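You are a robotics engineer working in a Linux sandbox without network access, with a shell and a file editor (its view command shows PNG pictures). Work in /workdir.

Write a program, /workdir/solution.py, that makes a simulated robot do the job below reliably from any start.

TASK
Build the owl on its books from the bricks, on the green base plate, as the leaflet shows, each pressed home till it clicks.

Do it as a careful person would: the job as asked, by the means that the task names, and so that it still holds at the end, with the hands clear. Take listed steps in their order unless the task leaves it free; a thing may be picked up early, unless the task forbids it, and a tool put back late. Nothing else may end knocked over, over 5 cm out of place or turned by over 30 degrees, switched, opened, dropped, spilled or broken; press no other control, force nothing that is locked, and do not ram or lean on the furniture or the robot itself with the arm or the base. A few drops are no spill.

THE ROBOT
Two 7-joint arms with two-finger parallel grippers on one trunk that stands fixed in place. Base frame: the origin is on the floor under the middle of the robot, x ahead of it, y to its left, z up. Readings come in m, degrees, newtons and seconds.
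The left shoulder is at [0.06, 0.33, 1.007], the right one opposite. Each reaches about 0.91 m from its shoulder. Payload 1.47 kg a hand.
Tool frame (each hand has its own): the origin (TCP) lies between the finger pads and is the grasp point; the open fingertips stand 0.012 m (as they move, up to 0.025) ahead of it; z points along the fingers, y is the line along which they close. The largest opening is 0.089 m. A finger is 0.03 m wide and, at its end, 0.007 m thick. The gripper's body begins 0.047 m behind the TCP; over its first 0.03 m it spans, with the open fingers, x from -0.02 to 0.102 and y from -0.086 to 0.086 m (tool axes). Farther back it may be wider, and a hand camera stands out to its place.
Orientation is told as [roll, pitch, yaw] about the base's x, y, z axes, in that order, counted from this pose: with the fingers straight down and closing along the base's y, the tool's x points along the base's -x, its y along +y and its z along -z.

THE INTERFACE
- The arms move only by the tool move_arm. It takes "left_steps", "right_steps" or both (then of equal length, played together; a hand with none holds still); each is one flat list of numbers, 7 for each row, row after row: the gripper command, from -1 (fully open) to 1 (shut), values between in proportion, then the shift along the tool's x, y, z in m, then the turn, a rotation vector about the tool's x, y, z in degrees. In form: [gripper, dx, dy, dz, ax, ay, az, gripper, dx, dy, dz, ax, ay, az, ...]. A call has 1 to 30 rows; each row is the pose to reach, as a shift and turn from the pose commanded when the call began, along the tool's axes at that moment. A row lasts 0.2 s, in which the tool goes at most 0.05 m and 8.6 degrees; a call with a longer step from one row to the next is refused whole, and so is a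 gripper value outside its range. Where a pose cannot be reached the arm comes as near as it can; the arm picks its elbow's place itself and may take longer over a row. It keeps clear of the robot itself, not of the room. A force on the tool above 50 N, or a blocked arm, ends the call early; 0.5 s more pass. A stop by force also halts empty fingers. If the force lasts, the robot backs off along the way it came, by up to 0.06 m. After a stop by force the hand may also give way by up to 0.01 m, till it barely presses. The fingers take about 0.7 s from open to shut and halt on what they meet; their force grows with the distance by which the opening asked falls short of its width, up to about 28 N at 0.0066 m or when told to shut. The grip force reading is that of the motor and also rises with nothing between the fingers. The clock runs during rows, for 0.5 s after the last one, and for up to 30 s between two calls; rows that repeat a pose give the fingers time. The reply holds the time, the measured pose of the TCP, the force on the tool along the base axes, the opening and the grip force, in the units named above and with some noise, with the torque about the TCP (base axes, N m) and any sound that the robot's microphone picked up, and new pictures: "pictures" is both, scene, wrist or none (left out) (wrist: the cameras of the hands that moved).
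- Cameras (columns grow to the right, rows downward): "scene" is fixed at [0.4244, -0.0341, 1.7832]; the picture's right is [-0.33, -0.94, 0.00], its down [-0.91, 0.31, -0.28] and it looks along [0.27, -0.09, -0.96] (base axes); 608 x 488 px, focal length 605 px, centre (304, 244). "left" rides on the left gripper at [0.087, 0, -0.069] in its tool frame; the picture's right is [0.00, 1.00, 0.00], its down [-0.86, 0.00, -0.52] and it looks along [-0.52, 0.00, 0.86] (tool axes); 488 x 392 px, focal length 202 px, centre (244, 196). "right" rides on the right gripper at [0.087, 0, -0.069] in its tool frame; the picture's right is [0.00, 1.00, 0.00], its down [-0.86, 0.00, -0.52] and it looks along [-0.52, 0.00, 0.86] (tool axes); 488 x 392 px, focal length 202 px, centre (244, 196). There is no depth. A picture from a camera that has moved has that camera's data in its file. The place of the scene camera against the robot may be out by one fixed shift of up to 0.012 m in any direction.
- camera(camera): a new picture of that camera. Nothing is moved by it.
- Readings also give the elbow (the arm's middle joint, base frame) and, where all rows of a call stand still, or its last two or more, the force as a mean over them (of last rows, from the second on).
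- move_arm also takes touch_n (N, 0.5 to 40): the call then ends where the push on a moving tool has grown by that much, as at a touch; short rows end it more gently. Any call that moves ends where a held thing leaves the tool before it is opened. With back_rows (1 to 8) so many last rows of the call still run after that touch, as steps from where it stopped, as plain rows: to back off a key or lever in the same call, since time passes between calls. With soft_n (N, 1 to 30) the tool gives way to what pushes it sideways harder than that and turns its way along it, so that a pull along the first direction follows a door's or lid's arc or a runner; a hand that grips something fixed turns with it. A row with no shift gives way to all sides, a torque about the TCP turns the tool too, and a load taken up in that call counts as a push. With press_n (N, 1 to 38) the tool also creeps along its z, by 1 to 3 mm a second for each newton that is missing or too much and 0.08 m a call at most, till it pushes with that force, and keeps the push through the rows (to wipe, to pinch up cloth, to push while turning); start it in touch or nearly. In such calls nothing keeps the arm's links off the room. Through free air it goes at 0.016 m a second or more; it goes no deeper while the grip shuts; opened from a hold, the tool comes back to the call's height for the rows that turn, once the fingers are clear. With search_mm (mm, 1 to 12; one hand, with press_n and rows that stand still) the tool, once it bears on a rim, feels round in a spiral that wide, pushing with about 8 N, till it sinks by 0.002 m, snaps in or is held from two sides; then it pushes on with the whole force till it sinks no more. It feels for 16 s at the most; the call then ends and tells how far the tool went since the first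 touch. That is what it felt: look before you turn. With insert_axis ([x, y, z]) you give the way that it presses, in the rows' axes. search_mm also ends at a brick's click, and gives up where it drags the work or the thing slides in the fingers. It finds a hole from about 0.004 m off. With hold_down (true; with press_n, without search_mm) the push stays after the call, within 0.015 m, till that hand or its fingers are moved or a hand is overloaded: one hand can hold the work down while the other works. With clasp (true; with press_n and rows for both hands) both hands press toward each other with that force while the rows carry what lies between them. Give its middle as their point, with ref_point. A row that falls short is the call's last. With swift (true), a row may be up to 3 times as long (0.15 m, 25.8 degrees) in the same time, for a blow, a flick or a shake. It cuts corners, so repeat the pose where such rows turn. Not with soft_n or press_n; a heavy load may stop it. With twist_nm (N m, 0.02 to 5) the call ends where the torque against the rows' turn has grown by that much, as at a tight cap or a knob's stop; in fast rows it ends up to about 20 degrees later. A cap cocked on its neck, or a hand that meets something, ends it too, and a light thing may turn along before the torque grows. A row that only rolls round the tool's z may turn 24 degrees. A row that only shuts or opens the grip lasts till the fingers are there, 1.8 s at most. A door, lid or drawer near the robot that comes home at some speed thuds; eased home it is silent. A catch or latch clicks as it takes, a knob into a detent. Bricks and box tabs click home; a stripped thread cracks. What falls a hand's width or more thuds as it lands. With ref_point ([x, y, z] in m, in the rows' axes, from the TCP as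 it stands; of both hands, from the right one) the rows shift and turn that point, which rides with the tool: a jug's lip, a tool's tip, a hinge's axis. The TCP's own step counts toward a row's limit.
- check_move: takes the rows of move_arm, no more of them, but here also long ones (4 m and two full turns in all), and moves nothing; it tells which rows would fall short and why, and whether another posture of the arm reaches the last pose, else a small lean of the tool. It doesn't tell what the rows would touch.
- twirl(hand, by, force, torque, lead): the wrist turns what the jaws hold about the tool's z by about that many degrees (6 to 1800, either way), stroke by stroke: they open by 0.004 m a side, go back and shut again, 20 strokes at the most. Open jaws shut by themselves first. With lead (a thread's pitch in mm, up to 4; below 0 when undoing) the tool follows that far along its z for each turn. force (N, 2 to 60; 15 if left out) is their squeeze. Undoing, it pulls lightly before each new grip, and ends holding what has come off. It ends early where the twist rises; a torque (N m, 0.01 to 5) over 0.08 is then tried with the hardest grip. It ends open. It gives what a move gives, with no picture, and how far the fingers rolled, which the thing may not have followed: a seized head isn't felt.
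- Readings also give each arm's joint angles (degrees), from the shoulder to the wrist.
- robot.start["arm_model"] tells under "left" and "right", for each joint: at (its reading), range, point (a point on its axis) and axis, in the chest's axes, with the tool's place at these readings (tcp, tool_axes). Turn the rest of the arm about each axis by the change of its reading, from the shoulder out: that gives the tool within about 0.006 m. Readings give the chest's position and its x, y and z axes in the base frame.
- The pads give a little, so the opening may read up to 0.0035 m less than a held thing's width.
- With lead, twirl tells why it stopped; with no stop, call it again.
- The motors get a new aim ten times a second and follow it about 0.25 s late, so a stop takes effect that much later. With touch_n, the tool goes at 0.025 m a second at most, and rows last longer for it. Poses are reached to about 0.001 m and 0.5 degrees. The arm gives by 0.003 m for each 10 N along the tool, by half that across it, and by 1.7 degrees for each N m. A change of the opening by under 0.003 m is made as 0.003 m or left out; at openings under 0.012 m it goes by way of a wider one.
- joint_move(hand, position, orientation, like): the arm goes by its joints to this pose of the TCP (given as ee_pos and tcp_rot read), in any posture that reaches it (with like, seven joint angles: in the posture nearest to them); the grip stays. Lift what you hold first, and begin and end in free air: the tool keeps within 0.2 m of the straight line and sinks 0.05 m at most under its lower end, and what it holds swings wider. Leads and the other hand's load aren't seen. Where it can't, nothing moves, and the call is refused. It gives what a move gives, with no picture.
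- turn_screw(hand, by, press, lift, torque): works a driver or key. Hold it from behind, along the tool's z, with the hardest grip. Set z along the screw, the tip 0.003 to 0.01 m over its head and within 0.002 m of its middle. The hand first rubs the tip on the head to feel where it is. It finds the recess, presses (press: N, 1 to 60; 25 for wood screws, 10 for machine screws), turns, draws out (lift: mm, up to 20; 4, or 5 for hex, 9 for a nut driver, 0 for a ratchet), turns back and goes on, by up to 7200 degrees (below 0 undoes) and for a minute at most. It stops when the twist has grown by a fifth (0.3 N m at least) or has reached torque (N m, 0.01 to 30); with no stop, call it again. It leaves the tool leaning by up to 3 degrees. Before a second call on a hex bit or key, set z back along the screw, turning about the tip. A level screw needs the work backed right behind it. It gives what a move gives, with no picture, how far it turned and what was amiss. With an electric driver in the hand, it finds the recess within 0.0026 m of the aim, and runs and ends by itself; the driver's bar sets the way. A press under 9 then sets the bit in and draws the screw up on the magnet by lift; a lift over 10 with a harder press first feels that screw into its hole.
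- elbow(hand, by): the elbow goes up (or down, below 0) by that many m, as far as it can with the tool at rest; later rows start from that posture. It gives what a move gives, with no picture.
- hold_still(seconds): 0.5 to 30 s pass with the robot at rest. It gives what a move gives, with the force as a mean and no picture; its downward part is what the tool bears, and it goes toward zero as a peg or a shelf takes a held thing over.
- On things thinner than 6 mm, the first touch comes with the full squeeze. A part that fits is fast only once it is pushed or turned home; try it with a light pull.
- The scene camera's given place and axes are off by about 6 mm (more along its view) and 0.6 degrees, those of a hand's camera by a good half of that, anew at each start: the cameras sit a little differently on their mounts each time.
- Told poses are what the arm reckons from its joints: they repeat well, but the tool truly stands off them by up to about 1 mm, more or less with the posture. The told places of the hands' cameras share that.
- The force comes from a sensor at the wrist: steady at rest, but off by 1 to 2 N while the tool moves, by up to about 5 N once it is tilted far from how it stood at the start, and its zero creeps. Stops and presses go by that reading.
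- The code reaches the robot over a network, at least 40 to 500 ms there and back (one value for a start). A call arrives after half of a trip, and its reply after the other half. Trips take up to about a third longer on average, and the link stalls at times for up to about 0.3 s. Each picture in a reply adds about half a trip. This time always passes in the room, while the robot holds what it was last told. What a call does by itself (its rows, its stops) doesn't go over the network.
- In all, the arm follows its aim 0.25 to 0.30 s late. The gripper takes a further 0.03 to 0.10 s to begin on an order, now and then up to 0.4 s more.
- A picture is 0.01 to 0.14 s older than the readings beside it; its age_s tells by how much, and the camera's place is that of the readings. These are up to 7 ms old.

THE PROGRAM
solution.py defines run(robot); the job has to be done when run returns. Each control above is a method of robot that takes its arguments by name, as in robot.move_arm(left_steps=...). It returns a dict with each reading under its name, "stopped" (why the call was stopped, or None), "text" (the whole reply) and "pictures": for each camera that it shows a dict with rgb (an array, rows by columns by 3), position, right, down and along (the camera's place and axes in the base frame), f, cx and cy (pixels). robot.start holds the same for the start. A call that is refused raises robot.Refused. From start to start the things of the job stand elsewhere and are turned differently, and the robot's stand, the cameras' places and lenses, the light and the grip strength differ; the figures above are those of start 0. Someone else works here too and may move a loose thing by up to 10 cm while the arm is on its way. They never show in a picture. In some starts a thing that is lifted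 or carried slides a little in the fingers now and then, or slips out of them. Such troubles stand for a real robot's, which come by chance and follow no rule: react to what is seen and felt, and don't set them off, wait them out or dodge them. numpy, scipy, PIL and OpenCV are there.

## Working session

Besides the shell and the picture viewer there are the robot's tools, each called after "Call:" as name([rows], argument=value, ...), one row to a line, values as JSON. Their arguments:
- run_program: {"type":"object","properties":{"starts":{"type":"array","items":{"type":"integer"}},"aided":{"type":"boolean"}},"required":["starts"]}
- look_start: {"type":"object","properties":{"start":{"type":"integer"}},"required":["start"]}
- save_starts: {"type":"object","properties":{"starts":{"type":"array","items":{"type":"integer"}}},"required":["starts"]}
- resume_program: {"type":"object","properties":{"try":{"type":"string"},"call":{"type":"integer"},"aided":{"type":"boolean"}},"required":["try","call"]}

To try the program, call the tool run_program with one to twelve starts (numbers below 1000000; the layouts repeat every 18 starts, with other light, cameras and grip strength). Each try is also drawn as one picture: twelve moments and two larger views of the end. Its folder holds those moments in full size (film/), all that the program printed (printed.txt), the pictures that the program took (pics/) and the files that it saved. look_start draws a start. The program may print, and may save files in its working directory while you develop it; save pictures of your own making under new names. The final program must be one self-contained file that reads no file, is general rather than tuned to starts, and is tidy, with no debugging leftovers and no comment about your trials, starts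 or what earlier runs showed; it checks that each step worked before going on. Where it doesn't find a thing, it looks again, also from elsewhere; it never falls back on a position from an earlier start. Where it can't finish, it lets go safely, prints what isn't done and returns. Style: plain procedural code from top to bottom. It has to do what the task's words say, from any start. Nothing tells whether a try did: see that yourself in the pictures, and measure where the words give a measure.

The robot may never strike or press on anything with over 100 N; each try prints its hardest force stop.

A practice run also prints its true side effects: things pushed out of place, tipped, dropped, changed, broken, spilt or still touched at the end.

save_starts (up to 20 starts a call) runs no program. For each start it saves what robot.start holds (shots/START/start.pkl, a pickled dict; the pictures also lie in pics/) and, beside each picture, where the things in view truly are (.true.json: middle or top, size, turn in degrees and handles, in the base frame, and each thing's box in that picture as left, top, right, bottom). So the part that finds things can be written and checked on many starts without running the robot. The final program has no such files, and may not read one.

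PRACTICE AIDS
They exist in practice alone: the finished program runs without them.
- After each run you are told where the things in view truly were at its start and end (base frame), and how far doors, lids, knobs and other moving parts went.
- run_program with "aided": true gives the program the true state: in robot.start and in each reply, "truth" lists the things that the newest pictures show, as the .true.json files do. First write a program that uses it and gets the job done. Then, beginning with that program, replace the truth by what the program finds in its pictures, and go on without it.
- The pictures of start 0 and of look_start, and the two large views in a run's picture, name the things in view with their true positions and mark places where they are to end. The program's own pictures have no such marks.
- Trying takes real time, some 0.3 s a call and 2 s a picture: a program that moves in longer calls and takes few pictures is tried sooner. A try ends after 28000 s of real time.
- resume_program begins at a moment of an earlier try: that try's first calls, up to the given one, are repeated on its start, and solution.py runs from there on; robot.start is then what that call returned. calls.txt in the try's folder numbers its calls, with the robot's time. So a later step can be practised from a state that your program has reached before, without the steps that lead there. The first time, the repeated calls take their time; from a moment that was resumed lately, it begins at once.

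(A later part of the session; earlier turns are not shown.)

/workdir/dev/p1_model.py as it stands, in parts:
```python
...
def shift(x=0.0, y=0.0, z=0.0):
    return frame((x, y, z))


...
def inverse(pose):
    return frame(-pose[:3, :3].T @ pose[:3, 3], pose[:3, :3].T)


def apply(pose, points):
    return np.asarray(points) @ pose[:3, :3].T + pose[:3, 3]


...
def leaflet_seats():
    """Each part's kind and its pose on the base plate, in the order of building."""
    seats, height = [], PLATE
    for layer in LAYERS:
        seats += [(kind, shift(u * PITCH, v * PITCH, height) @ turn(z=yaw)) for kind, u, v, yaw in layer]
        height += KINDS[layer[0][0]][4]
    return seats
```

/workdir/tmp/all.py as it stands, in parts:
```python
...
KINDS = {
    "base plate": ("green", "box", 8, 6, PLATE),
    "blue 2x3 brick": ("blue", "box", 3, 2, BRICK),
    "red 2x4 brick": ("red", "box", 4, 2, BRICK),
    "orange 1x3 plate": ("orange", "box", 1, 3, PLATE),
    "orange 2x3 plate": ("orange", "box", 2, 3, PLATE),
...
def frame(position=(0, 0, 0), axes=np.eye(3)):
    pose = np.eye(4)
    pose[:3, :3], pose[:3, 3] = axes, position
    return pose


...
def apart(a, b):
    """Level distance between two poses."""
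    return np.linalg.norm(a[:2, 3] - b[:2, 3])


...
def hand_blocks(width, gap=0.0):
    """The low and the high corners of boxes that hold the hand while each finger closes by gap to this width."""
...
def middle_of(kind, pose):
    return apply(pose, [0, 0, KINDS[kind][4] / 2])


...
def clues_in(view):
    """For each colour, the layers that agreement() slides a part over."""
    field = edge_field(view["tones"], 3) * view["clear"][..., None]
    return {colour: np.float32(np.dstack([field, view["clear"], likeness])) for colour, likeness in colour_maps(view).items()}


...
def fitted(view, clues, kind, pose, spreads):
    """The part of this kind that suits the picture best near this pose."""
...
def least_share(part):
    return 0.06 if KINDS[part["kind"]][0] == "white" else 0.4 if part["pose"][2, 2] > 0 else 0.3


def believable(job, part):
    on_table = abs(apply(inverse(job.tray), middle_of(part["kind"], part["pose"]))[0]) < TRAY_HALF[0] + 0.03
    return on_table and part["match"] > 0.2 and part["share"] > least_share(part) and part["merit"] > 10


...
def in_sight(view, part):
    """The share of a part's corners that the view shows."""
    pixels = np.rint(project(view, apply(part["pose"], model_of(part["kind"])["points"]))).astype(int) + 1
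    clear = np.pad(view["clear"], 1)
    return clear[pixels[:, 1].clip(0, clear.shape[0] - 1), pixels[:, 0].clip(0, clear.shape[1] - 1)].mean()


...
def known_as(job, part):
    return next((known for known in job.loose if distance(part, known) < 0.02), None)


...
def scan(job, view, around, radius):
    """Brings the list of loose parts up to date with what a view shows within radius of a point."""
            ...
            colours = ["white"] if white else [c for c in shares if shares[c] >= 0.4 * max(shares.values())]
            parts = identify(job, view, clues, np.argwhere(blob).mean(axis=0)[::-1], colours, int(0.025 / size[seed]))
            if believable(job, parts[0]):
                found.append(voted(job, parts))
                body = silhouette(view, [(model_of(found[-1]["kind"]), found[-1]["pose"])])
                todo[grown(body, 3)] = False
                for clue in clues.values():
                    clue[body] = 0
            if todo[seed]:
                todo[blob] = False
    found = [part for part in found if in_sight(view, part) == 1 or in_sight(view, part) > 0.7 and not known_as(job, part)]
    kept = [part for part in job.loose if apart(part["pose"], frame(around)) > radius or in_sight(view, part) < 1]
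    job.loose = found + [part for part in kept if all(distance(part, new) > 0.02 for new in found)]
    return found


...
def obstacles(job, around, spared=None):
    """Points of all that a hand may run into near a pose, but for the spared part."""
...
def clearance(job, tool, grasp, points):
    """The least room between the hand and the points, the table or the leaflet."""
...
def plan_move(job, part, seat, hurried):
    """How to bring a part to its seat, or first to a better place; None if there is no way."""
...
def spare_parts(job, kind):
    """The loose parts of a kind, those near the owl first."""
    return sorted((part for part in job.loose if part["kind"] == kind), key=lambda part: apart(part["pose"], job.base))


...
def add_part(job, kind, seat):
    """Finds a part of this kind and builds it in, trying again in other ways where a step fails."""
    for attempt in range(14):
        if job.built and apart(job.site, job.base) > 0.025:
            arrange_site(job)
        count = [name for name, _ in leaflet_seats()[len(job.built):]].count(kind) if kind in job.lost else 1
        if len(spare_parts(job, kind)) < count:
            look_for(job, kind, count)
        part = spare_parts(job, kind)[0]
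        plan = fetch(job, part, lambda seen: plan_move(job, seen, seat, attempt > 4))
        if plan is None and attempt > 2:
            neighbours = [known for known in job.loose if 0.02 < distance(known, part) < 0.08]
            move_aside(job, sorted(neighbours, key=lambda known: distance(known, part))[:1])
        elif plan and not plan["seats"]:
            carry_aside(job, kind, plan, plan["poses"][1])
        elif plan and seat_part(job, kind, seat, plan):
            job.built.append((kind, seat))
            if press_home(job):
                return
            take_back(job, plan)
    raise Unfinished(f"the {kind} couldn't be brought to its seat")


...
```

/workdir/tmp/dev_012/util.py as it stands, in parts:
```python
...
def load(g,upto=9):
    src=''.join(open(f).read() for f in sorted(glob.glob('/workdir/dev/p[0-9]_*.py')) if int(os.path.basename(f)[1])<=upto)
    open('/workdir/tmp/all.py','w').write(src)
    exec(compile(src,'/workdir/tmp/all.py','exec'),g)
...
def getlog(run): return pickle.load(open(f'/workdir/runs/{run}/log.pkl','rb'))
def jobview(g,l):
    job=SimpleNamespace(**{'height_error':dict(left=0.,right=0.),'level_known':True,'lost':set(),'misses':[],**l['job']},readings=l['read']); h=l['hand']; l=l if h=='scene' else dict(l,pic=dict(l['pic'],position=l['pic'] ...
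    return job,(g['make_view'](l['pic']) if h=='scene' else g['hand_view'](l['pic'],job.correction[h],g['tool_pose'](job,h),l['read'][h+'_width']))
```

View /workdir/tmp/m.png

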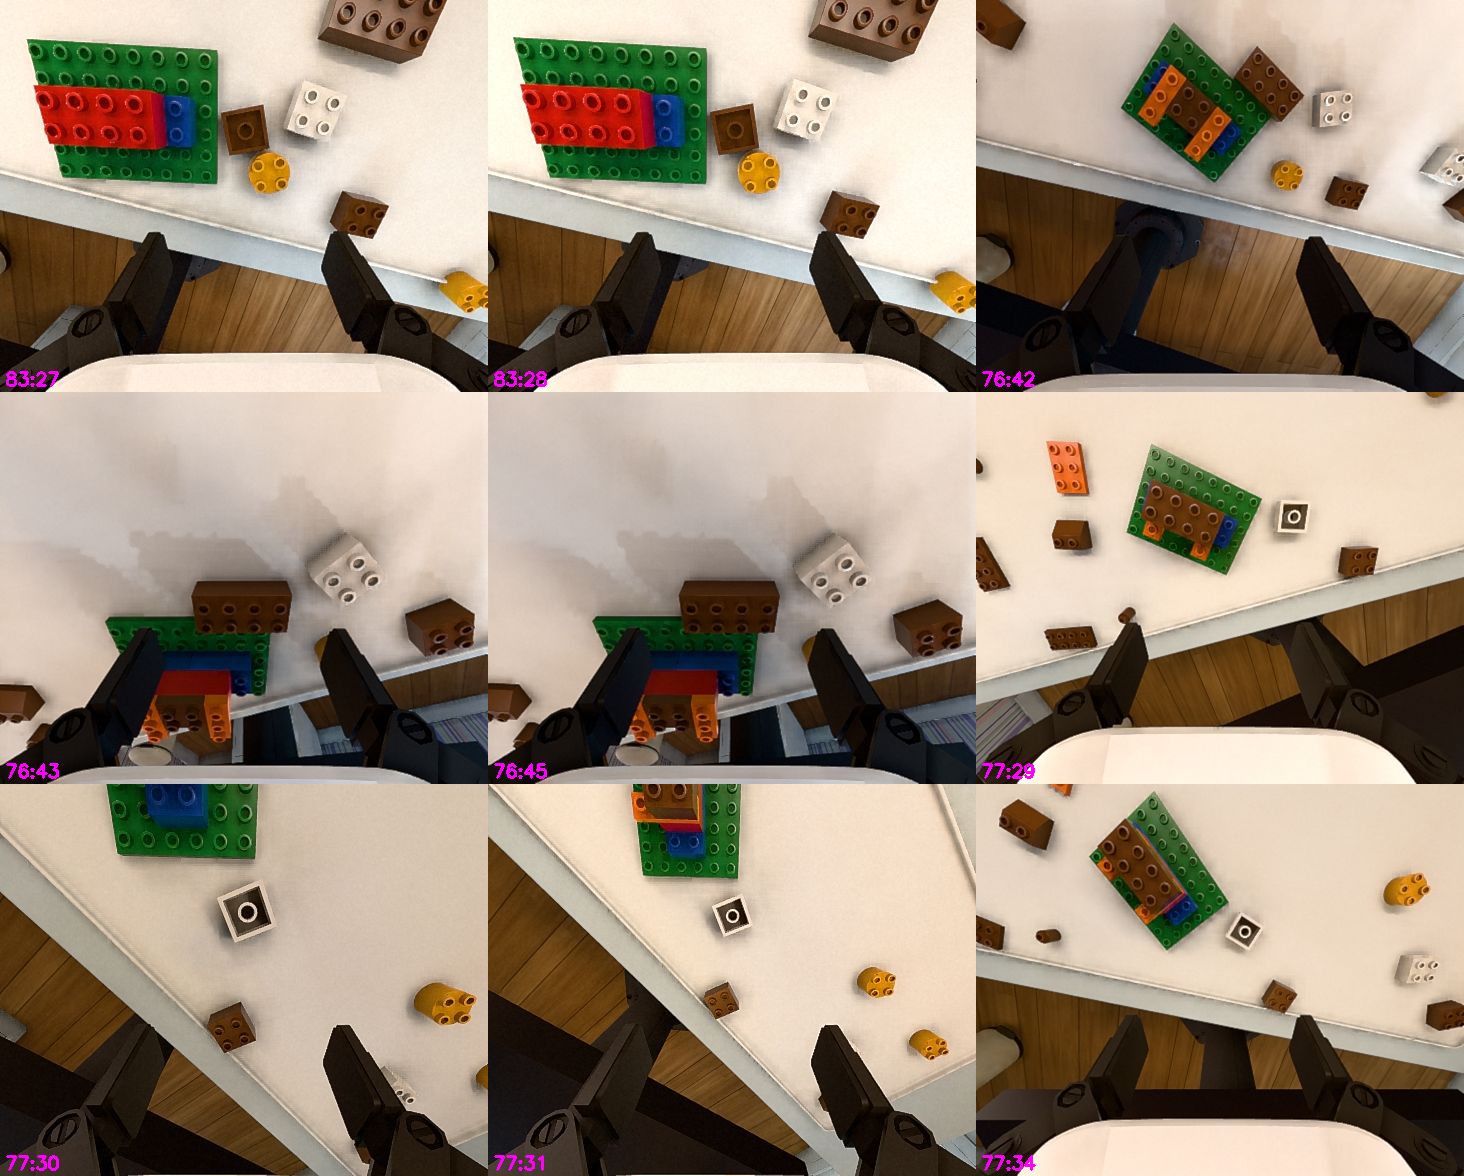

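```bash
cd /workdir; cat dev/p6_plan.py; cat tmp/d2.py tmp/p2.py
```

```text
# ---------------------------------------------------------------- choosing grasps and places

def rim_points(job):
    sides = [np.linspace(corner * (TRAY_HALF + out), corner * flip * (TRAY_HALF + out), count)
             for corner in np.array([(1, 1), (-1, -1)]) for flip, count in (((-1, 1), 100), ((1, -1), 290))
             for out in (-0.005, 0.002)]
    return apply(job.tray, np.insert(np.vstack(sides), 2, RIM_HEIGHT, axis=1))


def obstacles(job, around, spared=None):
    """Points of all that a hand may run into near a pose, but for the spared part."""
    things = [(part["kind"], part["pose"]) for part in job.loose if part is not spared]
    things += [(kind, job.base @ seat) for kind, seat in standing_parts(job) if seat is not spared]
    points = np.vstack([rim_points(job)] + [apply(pose, solid_points(kind)) for kind, pose in things])
    reach = np.interp(points[:, 2] - job.tray[2, 3], (0.008, 0.01, 0.03, 0.05), (0.07, 0.15, 0.2, 0.4))
    return points[(np.linalg.norm(points[:, :2] - around[:2, 3], axis=1) < reach) & (points[:, 2] > around[2, 3] - 0.035)]


def clearance(job, tool, grasp, points):
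    """The least room between the hand and the points, the table or the leaflet."""
    outline = apply(tool, hand_points(grasp["width"]))
    if np.any(outline[:, 2] < np.maximum(backdrop(job, outline), job.tray[2, 3] - TRAY_FLOOR - MM)):
        return -1.0
    low, high = hand_blocks(grasp["width"], grasp["gap"])
    local = apply(inverse(tool), points).T[:, None]
    return np.maximum(low.T[..., None] - local, local - high.T[..., None]).max(axis=0).min(initial=1.0)


def is_level(pose):
    return pose[2, 2] > 0.9999


def lies_flat(job, pose):
    return is_level(pose) and pose[2, 3] < job.tray[2, 3] + 0.003


def closing_lines(kind, pose):
    """The ways to pinch a part: direction, width, the fingertips' heights over its lowest point, and a cost."""
    _, shape, nx, ny, height = KINDS[kind]
    heights = [TIP_ROOM] if height == PLATE else [0.0058, 0.0085, 0.0133]
    if not is_level(pose):
        heights = np.arange(0.001, 0.035, 0.003)
    widths = [*2 * half_size(kind), height + STUD_HEIGHT]
    if shape == "round":
        diameters = [(pose @ turn(z=angle))[:, 0] for angle in range(0, 180, 15)]
        return [(direction(way), widths[0], heights, 8 * abs(way[2])) for way in diameters if abs(way[2]) < 0.3]
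    slants = np.abs(pose[2, :3])
    axes = np.flatnonzero(slants <= max(0.4, slants.min()))
    if shape == "slope" and is_level(pose):
        axes = [1]
    lines = [(direction(pose[:, axis]), widths[axis], heights, 0.3 * (nx, ny, 4)[axis] + 8 * slants[axis]) for axis in axes]
    if is_level(pose) and height == PLATE:
        lines += [(direction(pose[:, axis]), ((nx, ny)[axis] - 1) * PITCH + 2 * STUD_RADIUS, [PLATE + 0.0013], 8.0)
                  for axis in axes]
    return lines


def bite(kind, hold, width):
    """How many square millimetres of a part the pad that covers less of it covers."""
    planes = model_of(kind)["planes"] @ inverse(hold)
    across, sides, back = np.mgrid[-13:14:2, -1:2:2, 1.5:20]
    pads = np.stack([across * MM, sides * (width / 2 - MM), tip_length(width) - back * MM], axis=-1)
    return 2 * np.all(pads @ planes[:, :3].T + planes[:, 3] < 0, axis=-1).sum(axis=(0, 2)).min()


def grasps(kind, pose):
    """The ways to hold a part that lies at pose. "hold" is the part's pose in the tool's axes."""
    _, shape, _, _, height = KINDS[kind]
    level = is_level(pose)
    bottom = apply(pose, model_of(kind)["outline"])[:, 2].min()
    leans = [0, 8, -8, 16, -16, 24, 32, 40] + ([] if level else [-23, -30])
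    offsets = (0.005,) if shape == "round" else (0.0025, 0.006, 0.0098) if level else (0.006, 0.012, 0.019)
    choices = []
    for (angle, width, heights, cost), side, lean in product(closing_lines(kind, pose), (90, -90), leans):
        axes, ahead = tool_axes(angle + side, lean), tool_axes(angle + side)[:, 0]
        pinch = axes @ [-0.015 * np.clip(lean / 40, -1, 1), 0, tip_length(width)]
        pinch[2] = axes[2, 2] * tip_length(width) - 0.015 * abs(axes[2, 0])
        for offset, (rank, tip_height) in product([0, *offsets, *np.negative(offsets)], enumerate(heights)):
            point = np.append(middle_of(kind, pose)[:2], bottom + tip_height) + offset * ahead
            hold = inverse(frame(point - pinch, axes)) @ pose
            slightness = 0.8 * rank ** 2 if level else 250 / (bite(kind, hold, width) + 1) + 0.5 * (rank == 0)
            total = cost + abs(lean) * (0.08 if not level else 0.4 if height == PLATE else 0.15) + 120 * abs(offset) + slightness
            by_studs = level and tip_height > height
            choices += [{"hold": hold, "width": width, "gap": gap, "by_studs": by_studs, "cost": total + extra}
                        for gap, extra in ([(0.0017, 0)] if by_studs else [(0.006, 0), (0.003, 0.7)]) if slightness < 25]
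    return choices


def effort(job, hand, grasp, pose, points):
    """What it costs the hand to hold a part at pose with this grasp; infinite where it can't."""
    tool = pose @ inverse(grasp["hold"])
    if not (reaches(hand, tool) and reaches(hand, shift(z=0.04) @ tool)):
        return np.inf
    room = clearance(job, tool, grasp, points)
    if room < 0.5 * MM:
        return np.inf
    strain = (twist(hand, tool) / 145) ** 2 * (0.6 + (lean_of(tool) / 20) ** 2) + max(stretch(hand, tool) - 0.62, 0) * 50
    missed = sum(apart(tool, miss) < 0.012 and abs(tool[:3, 1] @ miss[:3, 1]) > 0.9 for miss in job.misses)
    return strain + 2 * missed + 600 * max(0.003 - room, 0)


def seatings(kind, pose):
    """The poses in which a part fills the same seat."""
    return [pose @ turn(z=angle) for angle in range(0, 360, symmetry(kind))]


def cheapest(job, choices, stages, hands=HANDS):
    """The best hand and grasp for a row of stages, each a list of poses to choose from and the obstacles there."""
    best = {"total": np.inf}
    for grasp in sorted(choices, key=lambda grasp: grasp["cost"]):
        for hand in hands:
            total, poses = grasp["cost"], []
            for options, points in stages:
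                if total < best["total"]:
                    costs = [effort(job, hand, grasp, pose, points) for pose in options]
                    total += min(costs)
                    poses.append(options[np.argmin(costs)])
            if total < best["total"]:
                best = dict(grasp, hand=hand, total=total, poses=poses, seats=False)
    return best if best["total"] < np.inf else None


def free_spots(job, hand, near, spared=None, wanted_room=0.055):
    """Empty places on the tray that the hand reaches with the fingers straight down, the best first."""
    cells = np.array(list(product(*[np.arange(0.045 - half, half - 0.044, 0.018) for half in TRAY_HALF], [0])))
    spots = apply(job.tray, cells)
    to_owl = np.min([np.linalg.norm(spots - base[:3, 3], axis=1) for base in [job.base] + job.base_way], axis=0)
    room = to_owl - 0.085
    for part in job.loose:
        if part is not spared:
            away = np.linalg.norm((spots - middle_of(part["kind"], part["pose"]))[:, :2], axis=1)
            room = np.minimum(room, away - np.linalg.norm(half_size(part["kind"])))
    far = np.linalg.norm((spots - SHOULDER[hand])[:, :2], axis=1)
    excesses = np.maximum([wanted_room - room, 0.18 - to_owl, far - 0.66], 0)
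    costs = np.linalg.norm(spots - near[:3, 3], axis=1) + np.dot([15, 3, 2], excesses)
    return [spots[index] for index in np.argsort(costs) if room[index] > 0.036 and far[index] < 0.7]


def plan_put_down(job, kind, hand, grasp, lean, spots, spared=None):
    """A pose on the tray, or as near over it as the hand gets, at which it can leave its part when it leans like this."""
    for spot in spots:
        poses = []
        for angle in (50, -50, 90, -90):
            turned = frame(axes=tool_axes(direction(spot - SHOULDER[hand]) + angle, lean) @ grasp["hold"][:3, :3])
            tool = laid_down(job, kind, turned, spot) @ inverse(grasp["hold"])
            tool = shift(z=max(spot[2] - apply(tool, hand_points(grasp["width"]))[:, 2].min(), 0)) @ tool
            poses += [tool @ grasp["hold"]] if reaches(hand, tool) else []
        plan = poses and cheapest(job, [grasp], [(poses, obstacles(job, frame(spot), spared))], [hand])
        if plan:
            return plan["poses"][0]
    return None


def with_release(kind, pose, grasp):
    """The grasp with a lean for letting go: at best the part then drops upright, else from its head onto its side."""
    height = KINDS[kind][4]
    leans = np.array([-28, -14, 0, 14, 28, 40, 50, 60, 70, 80])
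    ups = np.outer(np.sin(np.radians(leans)), grasp["hold"][0, :3]) - np.outer(np.cos(np.radians(leans)), grasp["hold"][2, :3])
    upright = np.all(0.8 * height * np.abs(ups[:, :2]) < half_size(kind) * ups[:, 2:], axis=1)
    on_side = (np.abs(ups[:, 2]) < 0.13) & (height == BRICK and pose[2, 2] < -0.5)
    costs = np.select([upright, on_side], [5 * (1 - ups[:, 2]), 10], np.inf) + (leans / 45) ** 2
    cost, lean = min(*zip(costs, leans), (-1 if is_level(pose) else 30, lean_of(pose @ inverse(grasp["hold"]))))
    return dict(grasp, lean=lean, cost=grasp["cost"] + max(cost, 0))


def plan_shuffle(job, part, builder=None):
    """A way to set a part down elsewhere, for a better grasp by the building hand; a fallen one is turned up."""
    kind, pose = part["kind"], part["pose"]
    choices = [with_release(kind, pose, grasp) for grasp in grasps(kind, pose)]
    for _ in range(8):
        plan = cheapest(job, choices, [([pose], obstacles(job, pose, part))])
        if plan is None:
            break
        if is_level(pose):
            spots = free_spots(job, builder or plan["hand"], pose, part)
        else:
            spots = free_spots(job, plan["hand"], pose, part, 0.09)
        spots = [spot for spot in spots if apart(frame(spot), pose) > 0.05]
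        spot = plan_put_down(job, kind, plan["hand"], plan, plan["lean"], spots, part)
        if spot is not None:
            return dict(plan, poses=[pose, spot])
        choices = [grasp for grasp in choices if abs(grasp["lean"] - plan["lean"]) > 1]
    return None


def plan_move(job, part, seat, hurried):
    """How to bring a part to its seat, or first to a better place; None if there is no way."""
    kind, pose, goal = part["kind"], part["pose"], job.base @ seat
    seating = (seatings(kind, goal), obstacles(job, goal))
    ideal = cheapest(job, [grasp for grasp in grasps(kind, goal) if not grasp["by_studs"]], [([goal], seating[1])])
    if ideal is None:
        return None
    sure = lies_flat(job, pose) and (hurried or not doubtful(job, part))
    choices = [grasp for grasp in grasps(kind, pose) if sure and not grasp["by_studs"]]
    direct = cheapest(job, choices, [([pose], obstacles(job, pose, part)), seating])
    direct = direct and dict(direct, seats=True)
    if direct and (hurried or direct["cost"] < ideal["cost"] + 3):
        return direct
    return plan_shuffle(job, part, ideal["hand"] if shortfall(job.base) > 0.025 else None) or direct


def plan_press(job, spot):
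    """A way to set the shut fingers on a spot of the owl."""
    choices = []
    for heading, lean in product((0, 90, 180, 270), (0, 8, 16, 24, 32)):
        axes = tool_axes(direction(spot[:, 0]) + heading, lean)
        tool = frame(spot[:3, 3] + 0.015 * axes[2, 0] * UP, axes) @ shift(z=-tip_length(0))
        choices.append({"hold": inverse(tool) @ spot, "width": 0.0, "gap": 0.0, "cost": lean / 4 + 2 * (heading % 180 == 0)})
    stages = [([spot], obstacles(job, spot))]
    return cheapest(job, choices, stages, [job.working]) or cheapest(job, choices, stages)


def plan_wing_press(job, pose):
    """A way to set the edge of the shut fingertips just over the slanted face of the slope at pose."""
    choices = []
    for inward, side, down in product((20, 10, 0, -6), (1, -1), (0.006, 0.009, 0.012)):
        axes = tool_axes(direction(-side * pose[:, 0]), side * inward)
        tool = frame(apply(pose, [down, 0, BRICK - down + 0.005]), axes) @ shift(-0.015 * side, 0, -tip_length(0))
        choices.append({"hold": inverse(tool) @ pose, "width": 0.0, "gap": 0.0, "cost": 300 * down - inward / 20})
    return cheapest(job, choices, [([pose], obstacles(job, pose))])


def shortfall(base):
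    """By how much the two arms, with the fingers straight down, fall short of the owl's top on this base plate."""
    ends = apply(base, [(0.03, 0, 0), (-0.03, 0, 0)])
    return sum(max(np.linalg.norm((ends - SHOULDER[hand])[:, :2], axis=1).max() - 0.675, 0) for hand in HANDS)


def room_around(bases, points):
    """How far the points stay from the base plate in all these poses."""
    return min((np.abs(apply(inverse(base), points)[:, :2]) - half_size("base plate")).max(axis=1).min() for base in bases)


def in_the_way(job, bases):
    return [part for part in job.loose
            if room_around(bases, apply(part["pose"], solid_points(part["kind"])[::3])) < 0.01]


def best_site(job):
    """Where the base plate is best drawn to: in reach of both arms, near by, and with few parts in the way."""
    rim, sites = rim_points(job), [(6 * shortfall(job.base) - 0.03, job.base)]
    for x, y, yaw in product(np.arange(-0.22, 0.01, 0.01), np.arange(-0.2, 0.21, 0.01), range(-45, 46, 15)):
        site = shift(x, y) @ job.base @ turn(z=yaw)
        cost = 6 * shortfall(site) + np.hypot(x, y) + abs(yaw) / 1500
        if cost < sites[0][0] and floor_under(job, site[:3, 3]) >= job.tray[2, 3] and room_around([site], rim) > 0.006:
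            sites.append((cost, site))
    sites = sorted(sites, key=lambda entry: entry[0])[:300]
    return min(sites, key=lambda entry: entry[0] + 0.04 * len(in_the_way(job, line(job.base, entry[1], 0.02))))[1]


def plan_base_move(job, site):
    """A way to draw the base plate to site by the last part on it."""
    kind, seat = job.built[-1]
    choices = [grasp for grasp in grasps(kind, job.base @ seat) if not grasp["by_studs"]]
    stages = [([job.base @ seat], obstacles(job, job.base @ seat, seat)), ([site @ seat], np.empty((0, 3)))]
    return cheapest(job, choices, stages)


def gets_hemmed_in(job, part):
    """Whether the growing owl would keep the hands from a loose part by the time it is needed."""
    seats = leaflet_seats()
    turn_comes = max(number for number, (kind, _) in enumerate(seats) if kind == part["kind"])
    if apart(part["pose"], job.base) > 0.18 or turn_comes <= len(job.built):
        return False
    later = SimpleNamespace(**dict(vars(job), built=seats[:turn_comes], loose=[]))
    plan = cheapest(later, grasps(part["kind"], part["pose"]), [([part["pose"]], obstacles(later, part["pose"]))])
    return plan is None or plan["total"] > 6
import sys; sys.path.insert(0,'dev'); from util import *
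load(globals()); g=globals()
_i=identify; ims=[]
def identify(job,view,*a):
    r=_i(job,view,*a); q=r[0]
    if (q['merit']>10) and q['share']>.6*least_share(q) and not(lies_flat(job,q['pose']) and believable(job,q)) and KINDS[q['kind']][0] in cols:
        print('  ',believable(job,q),middle_of(q['kind'],q['pose']).round(3),' ; '.join(f"{q['kind'][-9:]} z{(middle_of(q['kind'],q['pose'])[2]-job.tray[2,3])*1e3:.0f} up{q['pose'][2,2]:.2f} m{q['match']:.2f} sh{q['share']:.2f} M{q['merit']:.0f}" for q in r[:2])); im=overlay(g,view,[(model_of(q['kind']),q['pose'])],size=200); cv2.putText(im,tag,(2,195),0,0.5,(255,0,255),1); ims.append(im)
    return r
for a in sys.argv[1:]:
    run,idx=a.split(':'); L=getlog(run)
    for i in map(int,idx.split(',')):
        job,v=jobview(g,L[i]); kind=leaflet_seats()[len(job.built)][0]; cols=[KINDS[kind][0]]; tag=f'{run[9:]}:{i}'
        print(tag,kind,[(t['centre'],t['tilt']) for t in L[i]['truth'] or [] if t['tilt']>5])
        scan(job,v,v['camera'][:3,3],0.28)
while len(ims)%7: ims.append(ims[0]*0)
from PIL import Image; Image.fromarray(np.vstack([np.hstack(ims[i:i+7]) for i in range(0,len(ims),7)])).save('tmp/m.png')
import sys; sys.path.insert(0,'dev'); from util import *
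load(globals()); g=globals()
for a in sys.argv[1:]:
    run,idx=a.split(':'); L=getlog(run)
    for i in map(int,idx.split(',')):
        job,v=jobview(g,L[i]); kind,seat=leaflet_seats()[len(job.built)]
        for p in scan(job,v,v['camera'][:3,3],0.28):
            if p['kind']==kind and not lies_flat(job,p['pose']):
                t0=time.time(); pl=plan_move(job,p,seat,False)
                if not pl: print(run,i,'NO PLAN'); continue
                t=pl['poses'][0]@inverse(pl['hold']); q=pl['poses'][1]; u=q@inverse(pl['hold'])
                print(run[9:],i,kind,f"up {p['pose'][2,2]:.2f} {pl['hand']} lean {lean_of(t):.0f} tw {twist(pl['hand'],t):.0f} w {pl['width']*1e3:.0f} bite {bite(kind,pl['hold'],pl['width'])} cost {pl['total']:.1f} -> lean {pl['lean']:.0f} tw {twist(pl['hand'],u):.0f} up {q[2,2]:.2f} drop {(apply(q,model_of(kind)['outline'])[:,2].min()-job.tray[2,3])*1e3:.0f} moved {apart(q,p['pose']):.2f} t {time.time()-t0:.1f}")
```

```bash
cd /workdir && cat > tmp/a.py <<'E'
import sys; sys.path.insert(0,'dev'); from util import *
load(globals()); g=globals()
np.set_printoptions(suppress=True,precision=1,linewidth=200)
L=getlog('014_start83'); job,v=jobview(g,L[31]); kind,seat=leaflet_seats()[len(job.built)]
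for p in scan(job,v,v['camera'][:3,3],0.28):
    if p['kind']==kind:
        pl=plan_move(job,p,seat,False); t=pl['poses'][0]@inverse(pl['hold'])
        B=inverse(job.base)
        print('part',apply(B,middle_of(kind,p['pose']))*1e3,'tool',(B@t)[:3,3]*1e3,'y',(B@t)[:3,1]*10,'gap',pl['gap'],pl['width'])
        print('clear',clearance(job,t,pl,obstacles(job,p['pose'],p)),[round(clearance(job,shift(z=z)@t,pl,obstacles(job,p['pose'],p))*1e3,1) for z in np.arange(0,0.03,0.004)])
print(hand_blocks(0.0315,0.006))
print([(t['name'],t['centre'],t['yaw']) for t in L[31]['truth']][:8], job.base[:3,3])
E
python tmp/a.py; grep -n "def hand_blocks" -A28 dev/p1_model.py; python tmp/d2.py 014_start76:42,43,47,48 014_start77:29,30,31,35
```

```text
[[[-0.   0.  -0. ]
  [-0.  -0.  -0. ]
  [-0.   0.  -0. ]
  [-0.  -0.  -0. ]
  [-0.  -0.1 -0. ]
  [-0.  -0.1 -0.1]
  [ 0.  -0.1 -0.1]
  [ 0.  -0.1 -0.1]
  [-0.1 -0.1 -0.2]
  [-0.1 -0.1 -0.4]]

 [[ 0.   0.   0. ]
  [ 0.  -0.   0. ]
  [ 0.   0.   0. ]
  [ 0.  -0.   0. ]
  [ 0.   0.1 -0. ]
  [ 0.   0.1 -0. ]
  [ 0.1  0.1 -0. ]
  [ 0.1  0.1 -0.1]
  [ 0.1  0.1 -0.1]
  [ 0.1  0.1 -0.2]]]
[('green base plate', [0.61, 0.049, 0.753], 114.0), ('blue two-by-three brick', [0.6, 0.071, 0.765], 114.0), ('blue two-by-three brick', [0.62, 0.027, 0.765], -66.0), ('red two-by-four brick', [0.61, 0.049, 0.785], 114.0), ('orange one-by-three building plate', [0.54, 0.321, 0.753], -40.0), ('brown two-by-two building plate', [0.641, -0.031, 0.753], 37.0), ('orange one-by-three building plate', [0.555, 0.376, 0.753], -167.0), ('brown two-by-four brick', [0.741, -0.075, 0.759], -77.0)] [0.6 0.  0.7]
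76:42 brown 2x4 brick []
76:43 brown 2x4 brick []
76:47 brown 2x4 brick []
76:48 brown 2x4 brick []
77:29 white 2x2 brick [([0.486, -0.008, 0.751], 180)]
   True [ 0.48 -0.01  0.75] 2x2 brick z14 up-1.00 m0.41 sh0.10 M74 ; 2x2 brick z10 up1.00 m0.17 sh0.00 M0
77:30 white 2x2 brick [([0.486, -0.008, 0.751], 180)]
77:31 white 2x2 brick [([0.486, -0.008, 0.751], 180)]
77:35 white 2x2 brick [([0.486, -0.008, 0.751], 180)]
```

```bash
cd /workdir && cat > tmp/a.py <<'E'
import sys; sys.path.insert(0,'dev'); from util import *
load(globals()); g=globals()
np.set_printoptions(suppress=True,precision=1,linewidth=200)
_i=identify
def identify(job,view,*a):
    r=_i(job,view,*a); q=r[0]
    if apart(q['pose'],job.base)<0.115:
        print('  ',believable(job,q),apply(inverse(job.base),middle_of(q['kind'],q['pose']))*1e3,f"sight {in_sight(view,q):.2f}",' ; '.join(f"{q['kind'][-9:]} up{q['pose'][2,2]:.2f} m{q['match']:.2f} sh{q['share']:.2f} M{q['merit']:.0f}" for q in r[:2]))
    return r
for run,idx in (('014_start83',[28]),('014_start76',[42,43,47,48]),('014_start77',[30,31,35])):
  L=getlog(run)
  for i in idx:
    print(run,i); job,v=jobview(g,L[i]); kind,seat=leaflet_seats()[len(job.built)]
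    for p in scan(job,v,job.base[:3,3],0.12):
      if p['kind']==kind and '83' in run:
        pl=plan_move(job,p,seat,False); t=pl['poses'][0]@inverse(pl['hold'])
        B=inverse(job.base)
        print('part',apply(B,middle_of(kind,p['pose']))*1e3,'tool',(B@t)[:3,3]*1e3,'y',(B@t)[:3,1]*10,'gap',pl['gap'],pl['width'])
        print('clear',[float(round(clearance(job,shift(z=z)@t,pl,obstacles(job,p['pose'],p))*1e3,1)) for z in np.arange(0,0.03,0.004)])
  print([(apply(inverse(job.base),np.array(t['centre']))*1e3,t['tilt']) for t in L[i]['truth'] if 'brown two-by-four b' in t['name']])
E
python tmp/a.py; grep -h "def hand_blocks" -A20 dev/p*.py
```

```text
014_start83 28
   True [85.  -5.   7.5] sight 0.75 2x2 plate up-1.00 m0.46 sh0.70 M1234 ; und brick up1.00 m0.47 sh0.71 M1095
[(array([166.8,  67.5,  11.3]), 0), (array([-297.7,  157.5,    5.3]), 0)]
014_start76 42
   True [41.8 63.6  9.6] sight 0.88 2x4 brick up1.00 m0.58 sh0.62 M1991 ; 2x4 plate up1.00 m0.18 sh0.61 M718
014_start76 43
   True [41.2 63.2  9.6] sight 0.88 2x4 brick up1.00 m0.41 sh0.66 M2792 ; 2x4 brick up-1.00 m0.04 sh0.50 M507
014_start76 47
   True [41.2 62.9  9.6] sight 1.00 2x4 brick up1.00 m0.44 sh0.65 M2912 ; 2x4 brick up-1.00 m0.04 sh0.49 M468
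014_start76 48
   True [41.7 63.6  9.6] sight 0.75 2x4 brick up1.00 m0.52 sh0.60 M2657 ; 2x4 plate up1.00 m0.28 sh0.52 M591
[(array([40.8, 63.1, 11.1]), 0), (array([-270.2, -105. ,    5.1]), 0)]
014_start77 30
   True [98.5 43.8 16.1] sight 1.00 2x2 plate up-0.99 m0.46 sh0.30 M580 ; 2x2 plate up-1.00 m0.22 sh0.30 M375
014_start77 31
   True [98.4 43.9  7.5] sight 1.00 2x2 plate up-1.00 m0.53 sh0.45 M478 ; 2x2 brick up1.00 m0.21 sh0.29 M110
014_start77 35
   False [98.3 43.8 16.7] sight 1.00 2x2 plate up-0.98 m0.48 sh0.29 M569 ; 2x2 plate up-1.00 m0.22 sh0.30 M366
   False [98.3 44.2 13.8] sight 1.00 2x2 brick up-1.00 m0.41 sh0.02 M31 ; 2x2 brick up1.00 m0.18 sh-0.03 M0
[(array([-0.9, -1.1, 62.2]), 0), (array([ -96.3, -220.7,    5.2]), 0)]
def hand_blocks(width, gap=0.0):
    """The low and the high corners of boxes that hold the hand while each finger closes by gap to this width."""
    inner, outer, tip = width / 2, width / 2 + gap, tip_length(width)
    body = max(outer + 0.046, 0.068)
    blocks = [((-0.016, inner, tip - 0.037), (0.016, outer + 0.007, tip)),
              ((-0.016, -outer - 0.007, tip - 0.037), (0.016, -inner, tip)),
              ((-0.016, inner, tip - 0.037), (0.016, outer + 0.014, tip - 0.008)),
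              ((-0.016, -outer - 0.014, tip - 0.037), (0.016, -inner, tip - 0.008)),
              ((-0.023, -outer - 0.035, -0.047), (0.023, outer + 0.035, tip - 0.032)),
              ((-0.027, -body, -0.11), (0.027, body, -0.043)),
              ((0.0, -0.06, -0.11), (0.107, 0.06, -0.043)),
              ((0.0, -0.06, -0.13), (0.12, 0.06, -0.06)),
              ((-0.05, -0.065, -0.22), (0.065, 0.065, -0.075)),
              ((-0.07, -0.12, -0.36), (0.07, 0.12, -0.24))]
    return np.array(blocks).transpose(1, 0, 2)


@lru_cache(maxsize=None)
def hand_points(width):
    """Points all over the hand, in the tool's axes."""
    return np.array([point for corners in zip(*hand_blocks(width)) for point in product(*np.linspace(*corners, 4).T)])
```

```bash
cd /workdir && cat > tmp/e.py <<'E'
import sys; sys.path.insert(0,'dev'); from sub import *
sub('''    found = [part for part in found if in_sight(view, part) == 1 or in_sight(view, part) > 0.7 and not known_as(job, part)]
''','''    found = [part for part in found
             if in_sight(view, part) > (0.99 if known_as(job, part) and apart(part["pose"], frame(around)) > 0.025 else 0.7)]
''')
sub('''    return 0.06 if KINDS[part["kind"]][0] == "white" else 0.4 if part["pose"][2, 2] > 0 else 0.3
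''','''    upright, overturned = (0.06, 0.01) if KINDS[part["kind"]][0] == "white" else (0.4, 0.3)
    return upright if part["pose"][2, 2] > 0 else overturned
''')
sub('''    for attempt in range(14):
        if job.built and apart''','''    to_come = [name for name, _ in leaflet_seats()[len(job.built):]]
    job.lost.intersection_update(to_come)
    for attempt in range(14):
        if job.built and apart''')
sub('''[name for name, _ in leaflet_seats()[len(job.built):]].count(kind) if''','''to_come.count(kind) if''')
E
python tmp/e.py; cat > tmp/a.py <<'E'
import sys; sys.path.insert(0,'dev'); from util import *
load(globals()); g=globals()
np.set_printoptions(suppress=True,precision=1,linewidth=200)
for run,idx in (('014_start83',[28,31]),('014_start76',[43,48]),('014_start77',[30,31,35])):
  L=getlog(run)
  for i in idx:
    print(run,i); job,v=jobview(g,L[i]); kind,seat=leaflet_seats()[len(job.built)]; job.lost&={kind}
    q=spare_parts(job,kind)[0]
    for p in scan(job,v,middle_of(kind,q['pose']) if '77' not in run else job.base[:3,3],0.085 if '77' not in run else .12):
      if p['kind']==kind:
        pl=plan_move(job,p,seat,False); t=pl['poses'][0]@inverse(pl['hold'])
        B=inverse(job.base)
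        print('part',apply(B,middle_of(kind,p['pose']))*1e3,round(p['pose'][2,2],2),'tool',(B@t)[:3,3]*1e3,'x',(B@t)[:3,0]*10,'gap',pl['gap'],pl['width'],pl['seats'],pl.get('lean'))
        print('clear',[float(round(clearance(job,shift(z=z)@t,pl,obstacles(job,p['pose'],p))*1e3,1)) for z in np.arange(0,0.03,0.004)])
E
python tmp/a.py
```

```text
014_start83 28
part [85.  -5.   7.5] -1.0 tool [90.9 -3.6 28.6] x [9.7 2.3 0. ] gap 0.006 0.0314 False 1.4124500153760508e-30
clear [4.3, 4.3, 5.6, 7.0, 9.3, 10.7, 10.7, 12.8]
014_start83 31
part [85.1 -4.9  7.5] -1.0 tool [90.9 -3.5 28.6] x [9.7 2.3 0. ] gap 0.006 0.0314 False 0.0
clear [4.2, 4.2, 5.6, 7.2, 9.3, 13.3, 17.3, 21.3]
014_start76 43
part [41.2 63.2  9.6] 1.0 tool [41.2 63.2 28.6] x [ 0.1 10.   0. ] gap 0.006 0.0634 False 0.0
clear [2.1, 2.1, 5.3, 6.1, 6.1, 8.5, 9.1, 13.1]
014_start76 48
part [41.7 63.6  9.6] 1.0 tool [41.7 63.6 28.6] x [ 0.1 10.   0. ] gap 0.006 0.0634 True None
clear [1.8, 1.8, 5.3, 5.9, 5.9, 8.3, 9.1, 13.1]
014_start77 30
014_start77 31
part [97.9 43.9 13.8] -1.0 tool [97.5 44.9 34.8] x [-3.7  8.9 -2.8] gap 0.006 0.0314 False 70
clear [3.5, 4.4, 7.0, 7.2, 10.3, 13.4, 15.3, 15.3]
014_start77 35
part [98.3 44.2 13.8] -1.0 tool [98.2 44.6 33.4] x [-3.8  9.2 -1.4] gap 0.006 0.0314 False 80
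clear [3.5, 4.1, 7.7, 8.0, 11.6, 15.6, 15.8, 15.8]
```

```bash
cd /workdir && cat > tmp/e.py <<'E'
import sys; sys.path.insert(0,'dev'); from sub import *
sub('''            if todo[seed]:
''','''            if todo[blob].mean() > 0.8:
''')
E
python tmp/e.py; cat > tmp/a.py <<'E'
import sys; sys.path.insert(0,'dev'); from util import *
load(globals()); g=globals()
np.set_printoptions(suppress=True,precision=1,linewidth=200)
_i=identify
def identify(job,view,*a):
    r=_i(job,view,*a); q=r[0]
    print('  ',believable(job,q),apply(inverse(job.base),middle_of(q['kind'],q['pose']))*1e3,f"sight {in_sight(view,q):.2f}",' ; '.join(f"{q['kind']} up{q['pose'][2,2]:.2f} m{q['match']:.2f} sh{q['share']:.2f} M{q['merit']:.0f}" for q in r[:2]))
    return r
for run,idx in (('014_start83',[28]),('014_start77',[30])):
  L=getlog(run)
  for i in idx:
    print(run,i); job,v=jobview(g,L[i]); kind,seat=leaflet_seats()[len(job.built)]; job.lost&={kind}
    q=spare_parts(job,kind)[0]
    scan(job,v,middle_of(kind,q['pose']),0.085)
    n=fitted(v,clues_in(v),kind,q['pose'],[5,5,1,3,3,10]); print(believable(job,n),n['match'],n['share'],n['merit'])
E
python tmp/a.py
```

```text
014_start83 28
   True [85.  -5.   7.5] sight 0.75 brown 2x2 plate up-1.00 m0.46 sh0.70 M1234 ; yellow round brick up1.00 m0.47 sh0.71 M1095
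   True [104.6 -34.8   9.6] sight 1.00 yellow round brick up1.00 m0.47 sh0.70 M1069
   True [166.3  68.    9.6] sight 0.62 brown 2x4 brick up1.00 m0.47 sh0.62 M3134 ; brown 2x2 plate up-1.00 m0.08 sh0.45 M180
   True [133.3   9.8   9.6] sight 1.00 white 2x2 brick up1.00 m0.49 sh0.17 M354
True 0.501641 0.72647285 1538.3114
014_start77 30
   True [196.5  33.8   9.6] sight 1.00 brown 2x2 brick up1.00 m0.48 sh0.69 M1348 ; brown slope up1.00 m0.38 sh0.61 M742
   False [98.3 43.7  9.6] sight 1.00 brown 2x2 brick up1.00 m0.10 sh0.19 M105 ; brown 2x2 plate up1.00 m0.08 sh0.30 M100
False 0.4482258 -0.013823876 0.72229844
```

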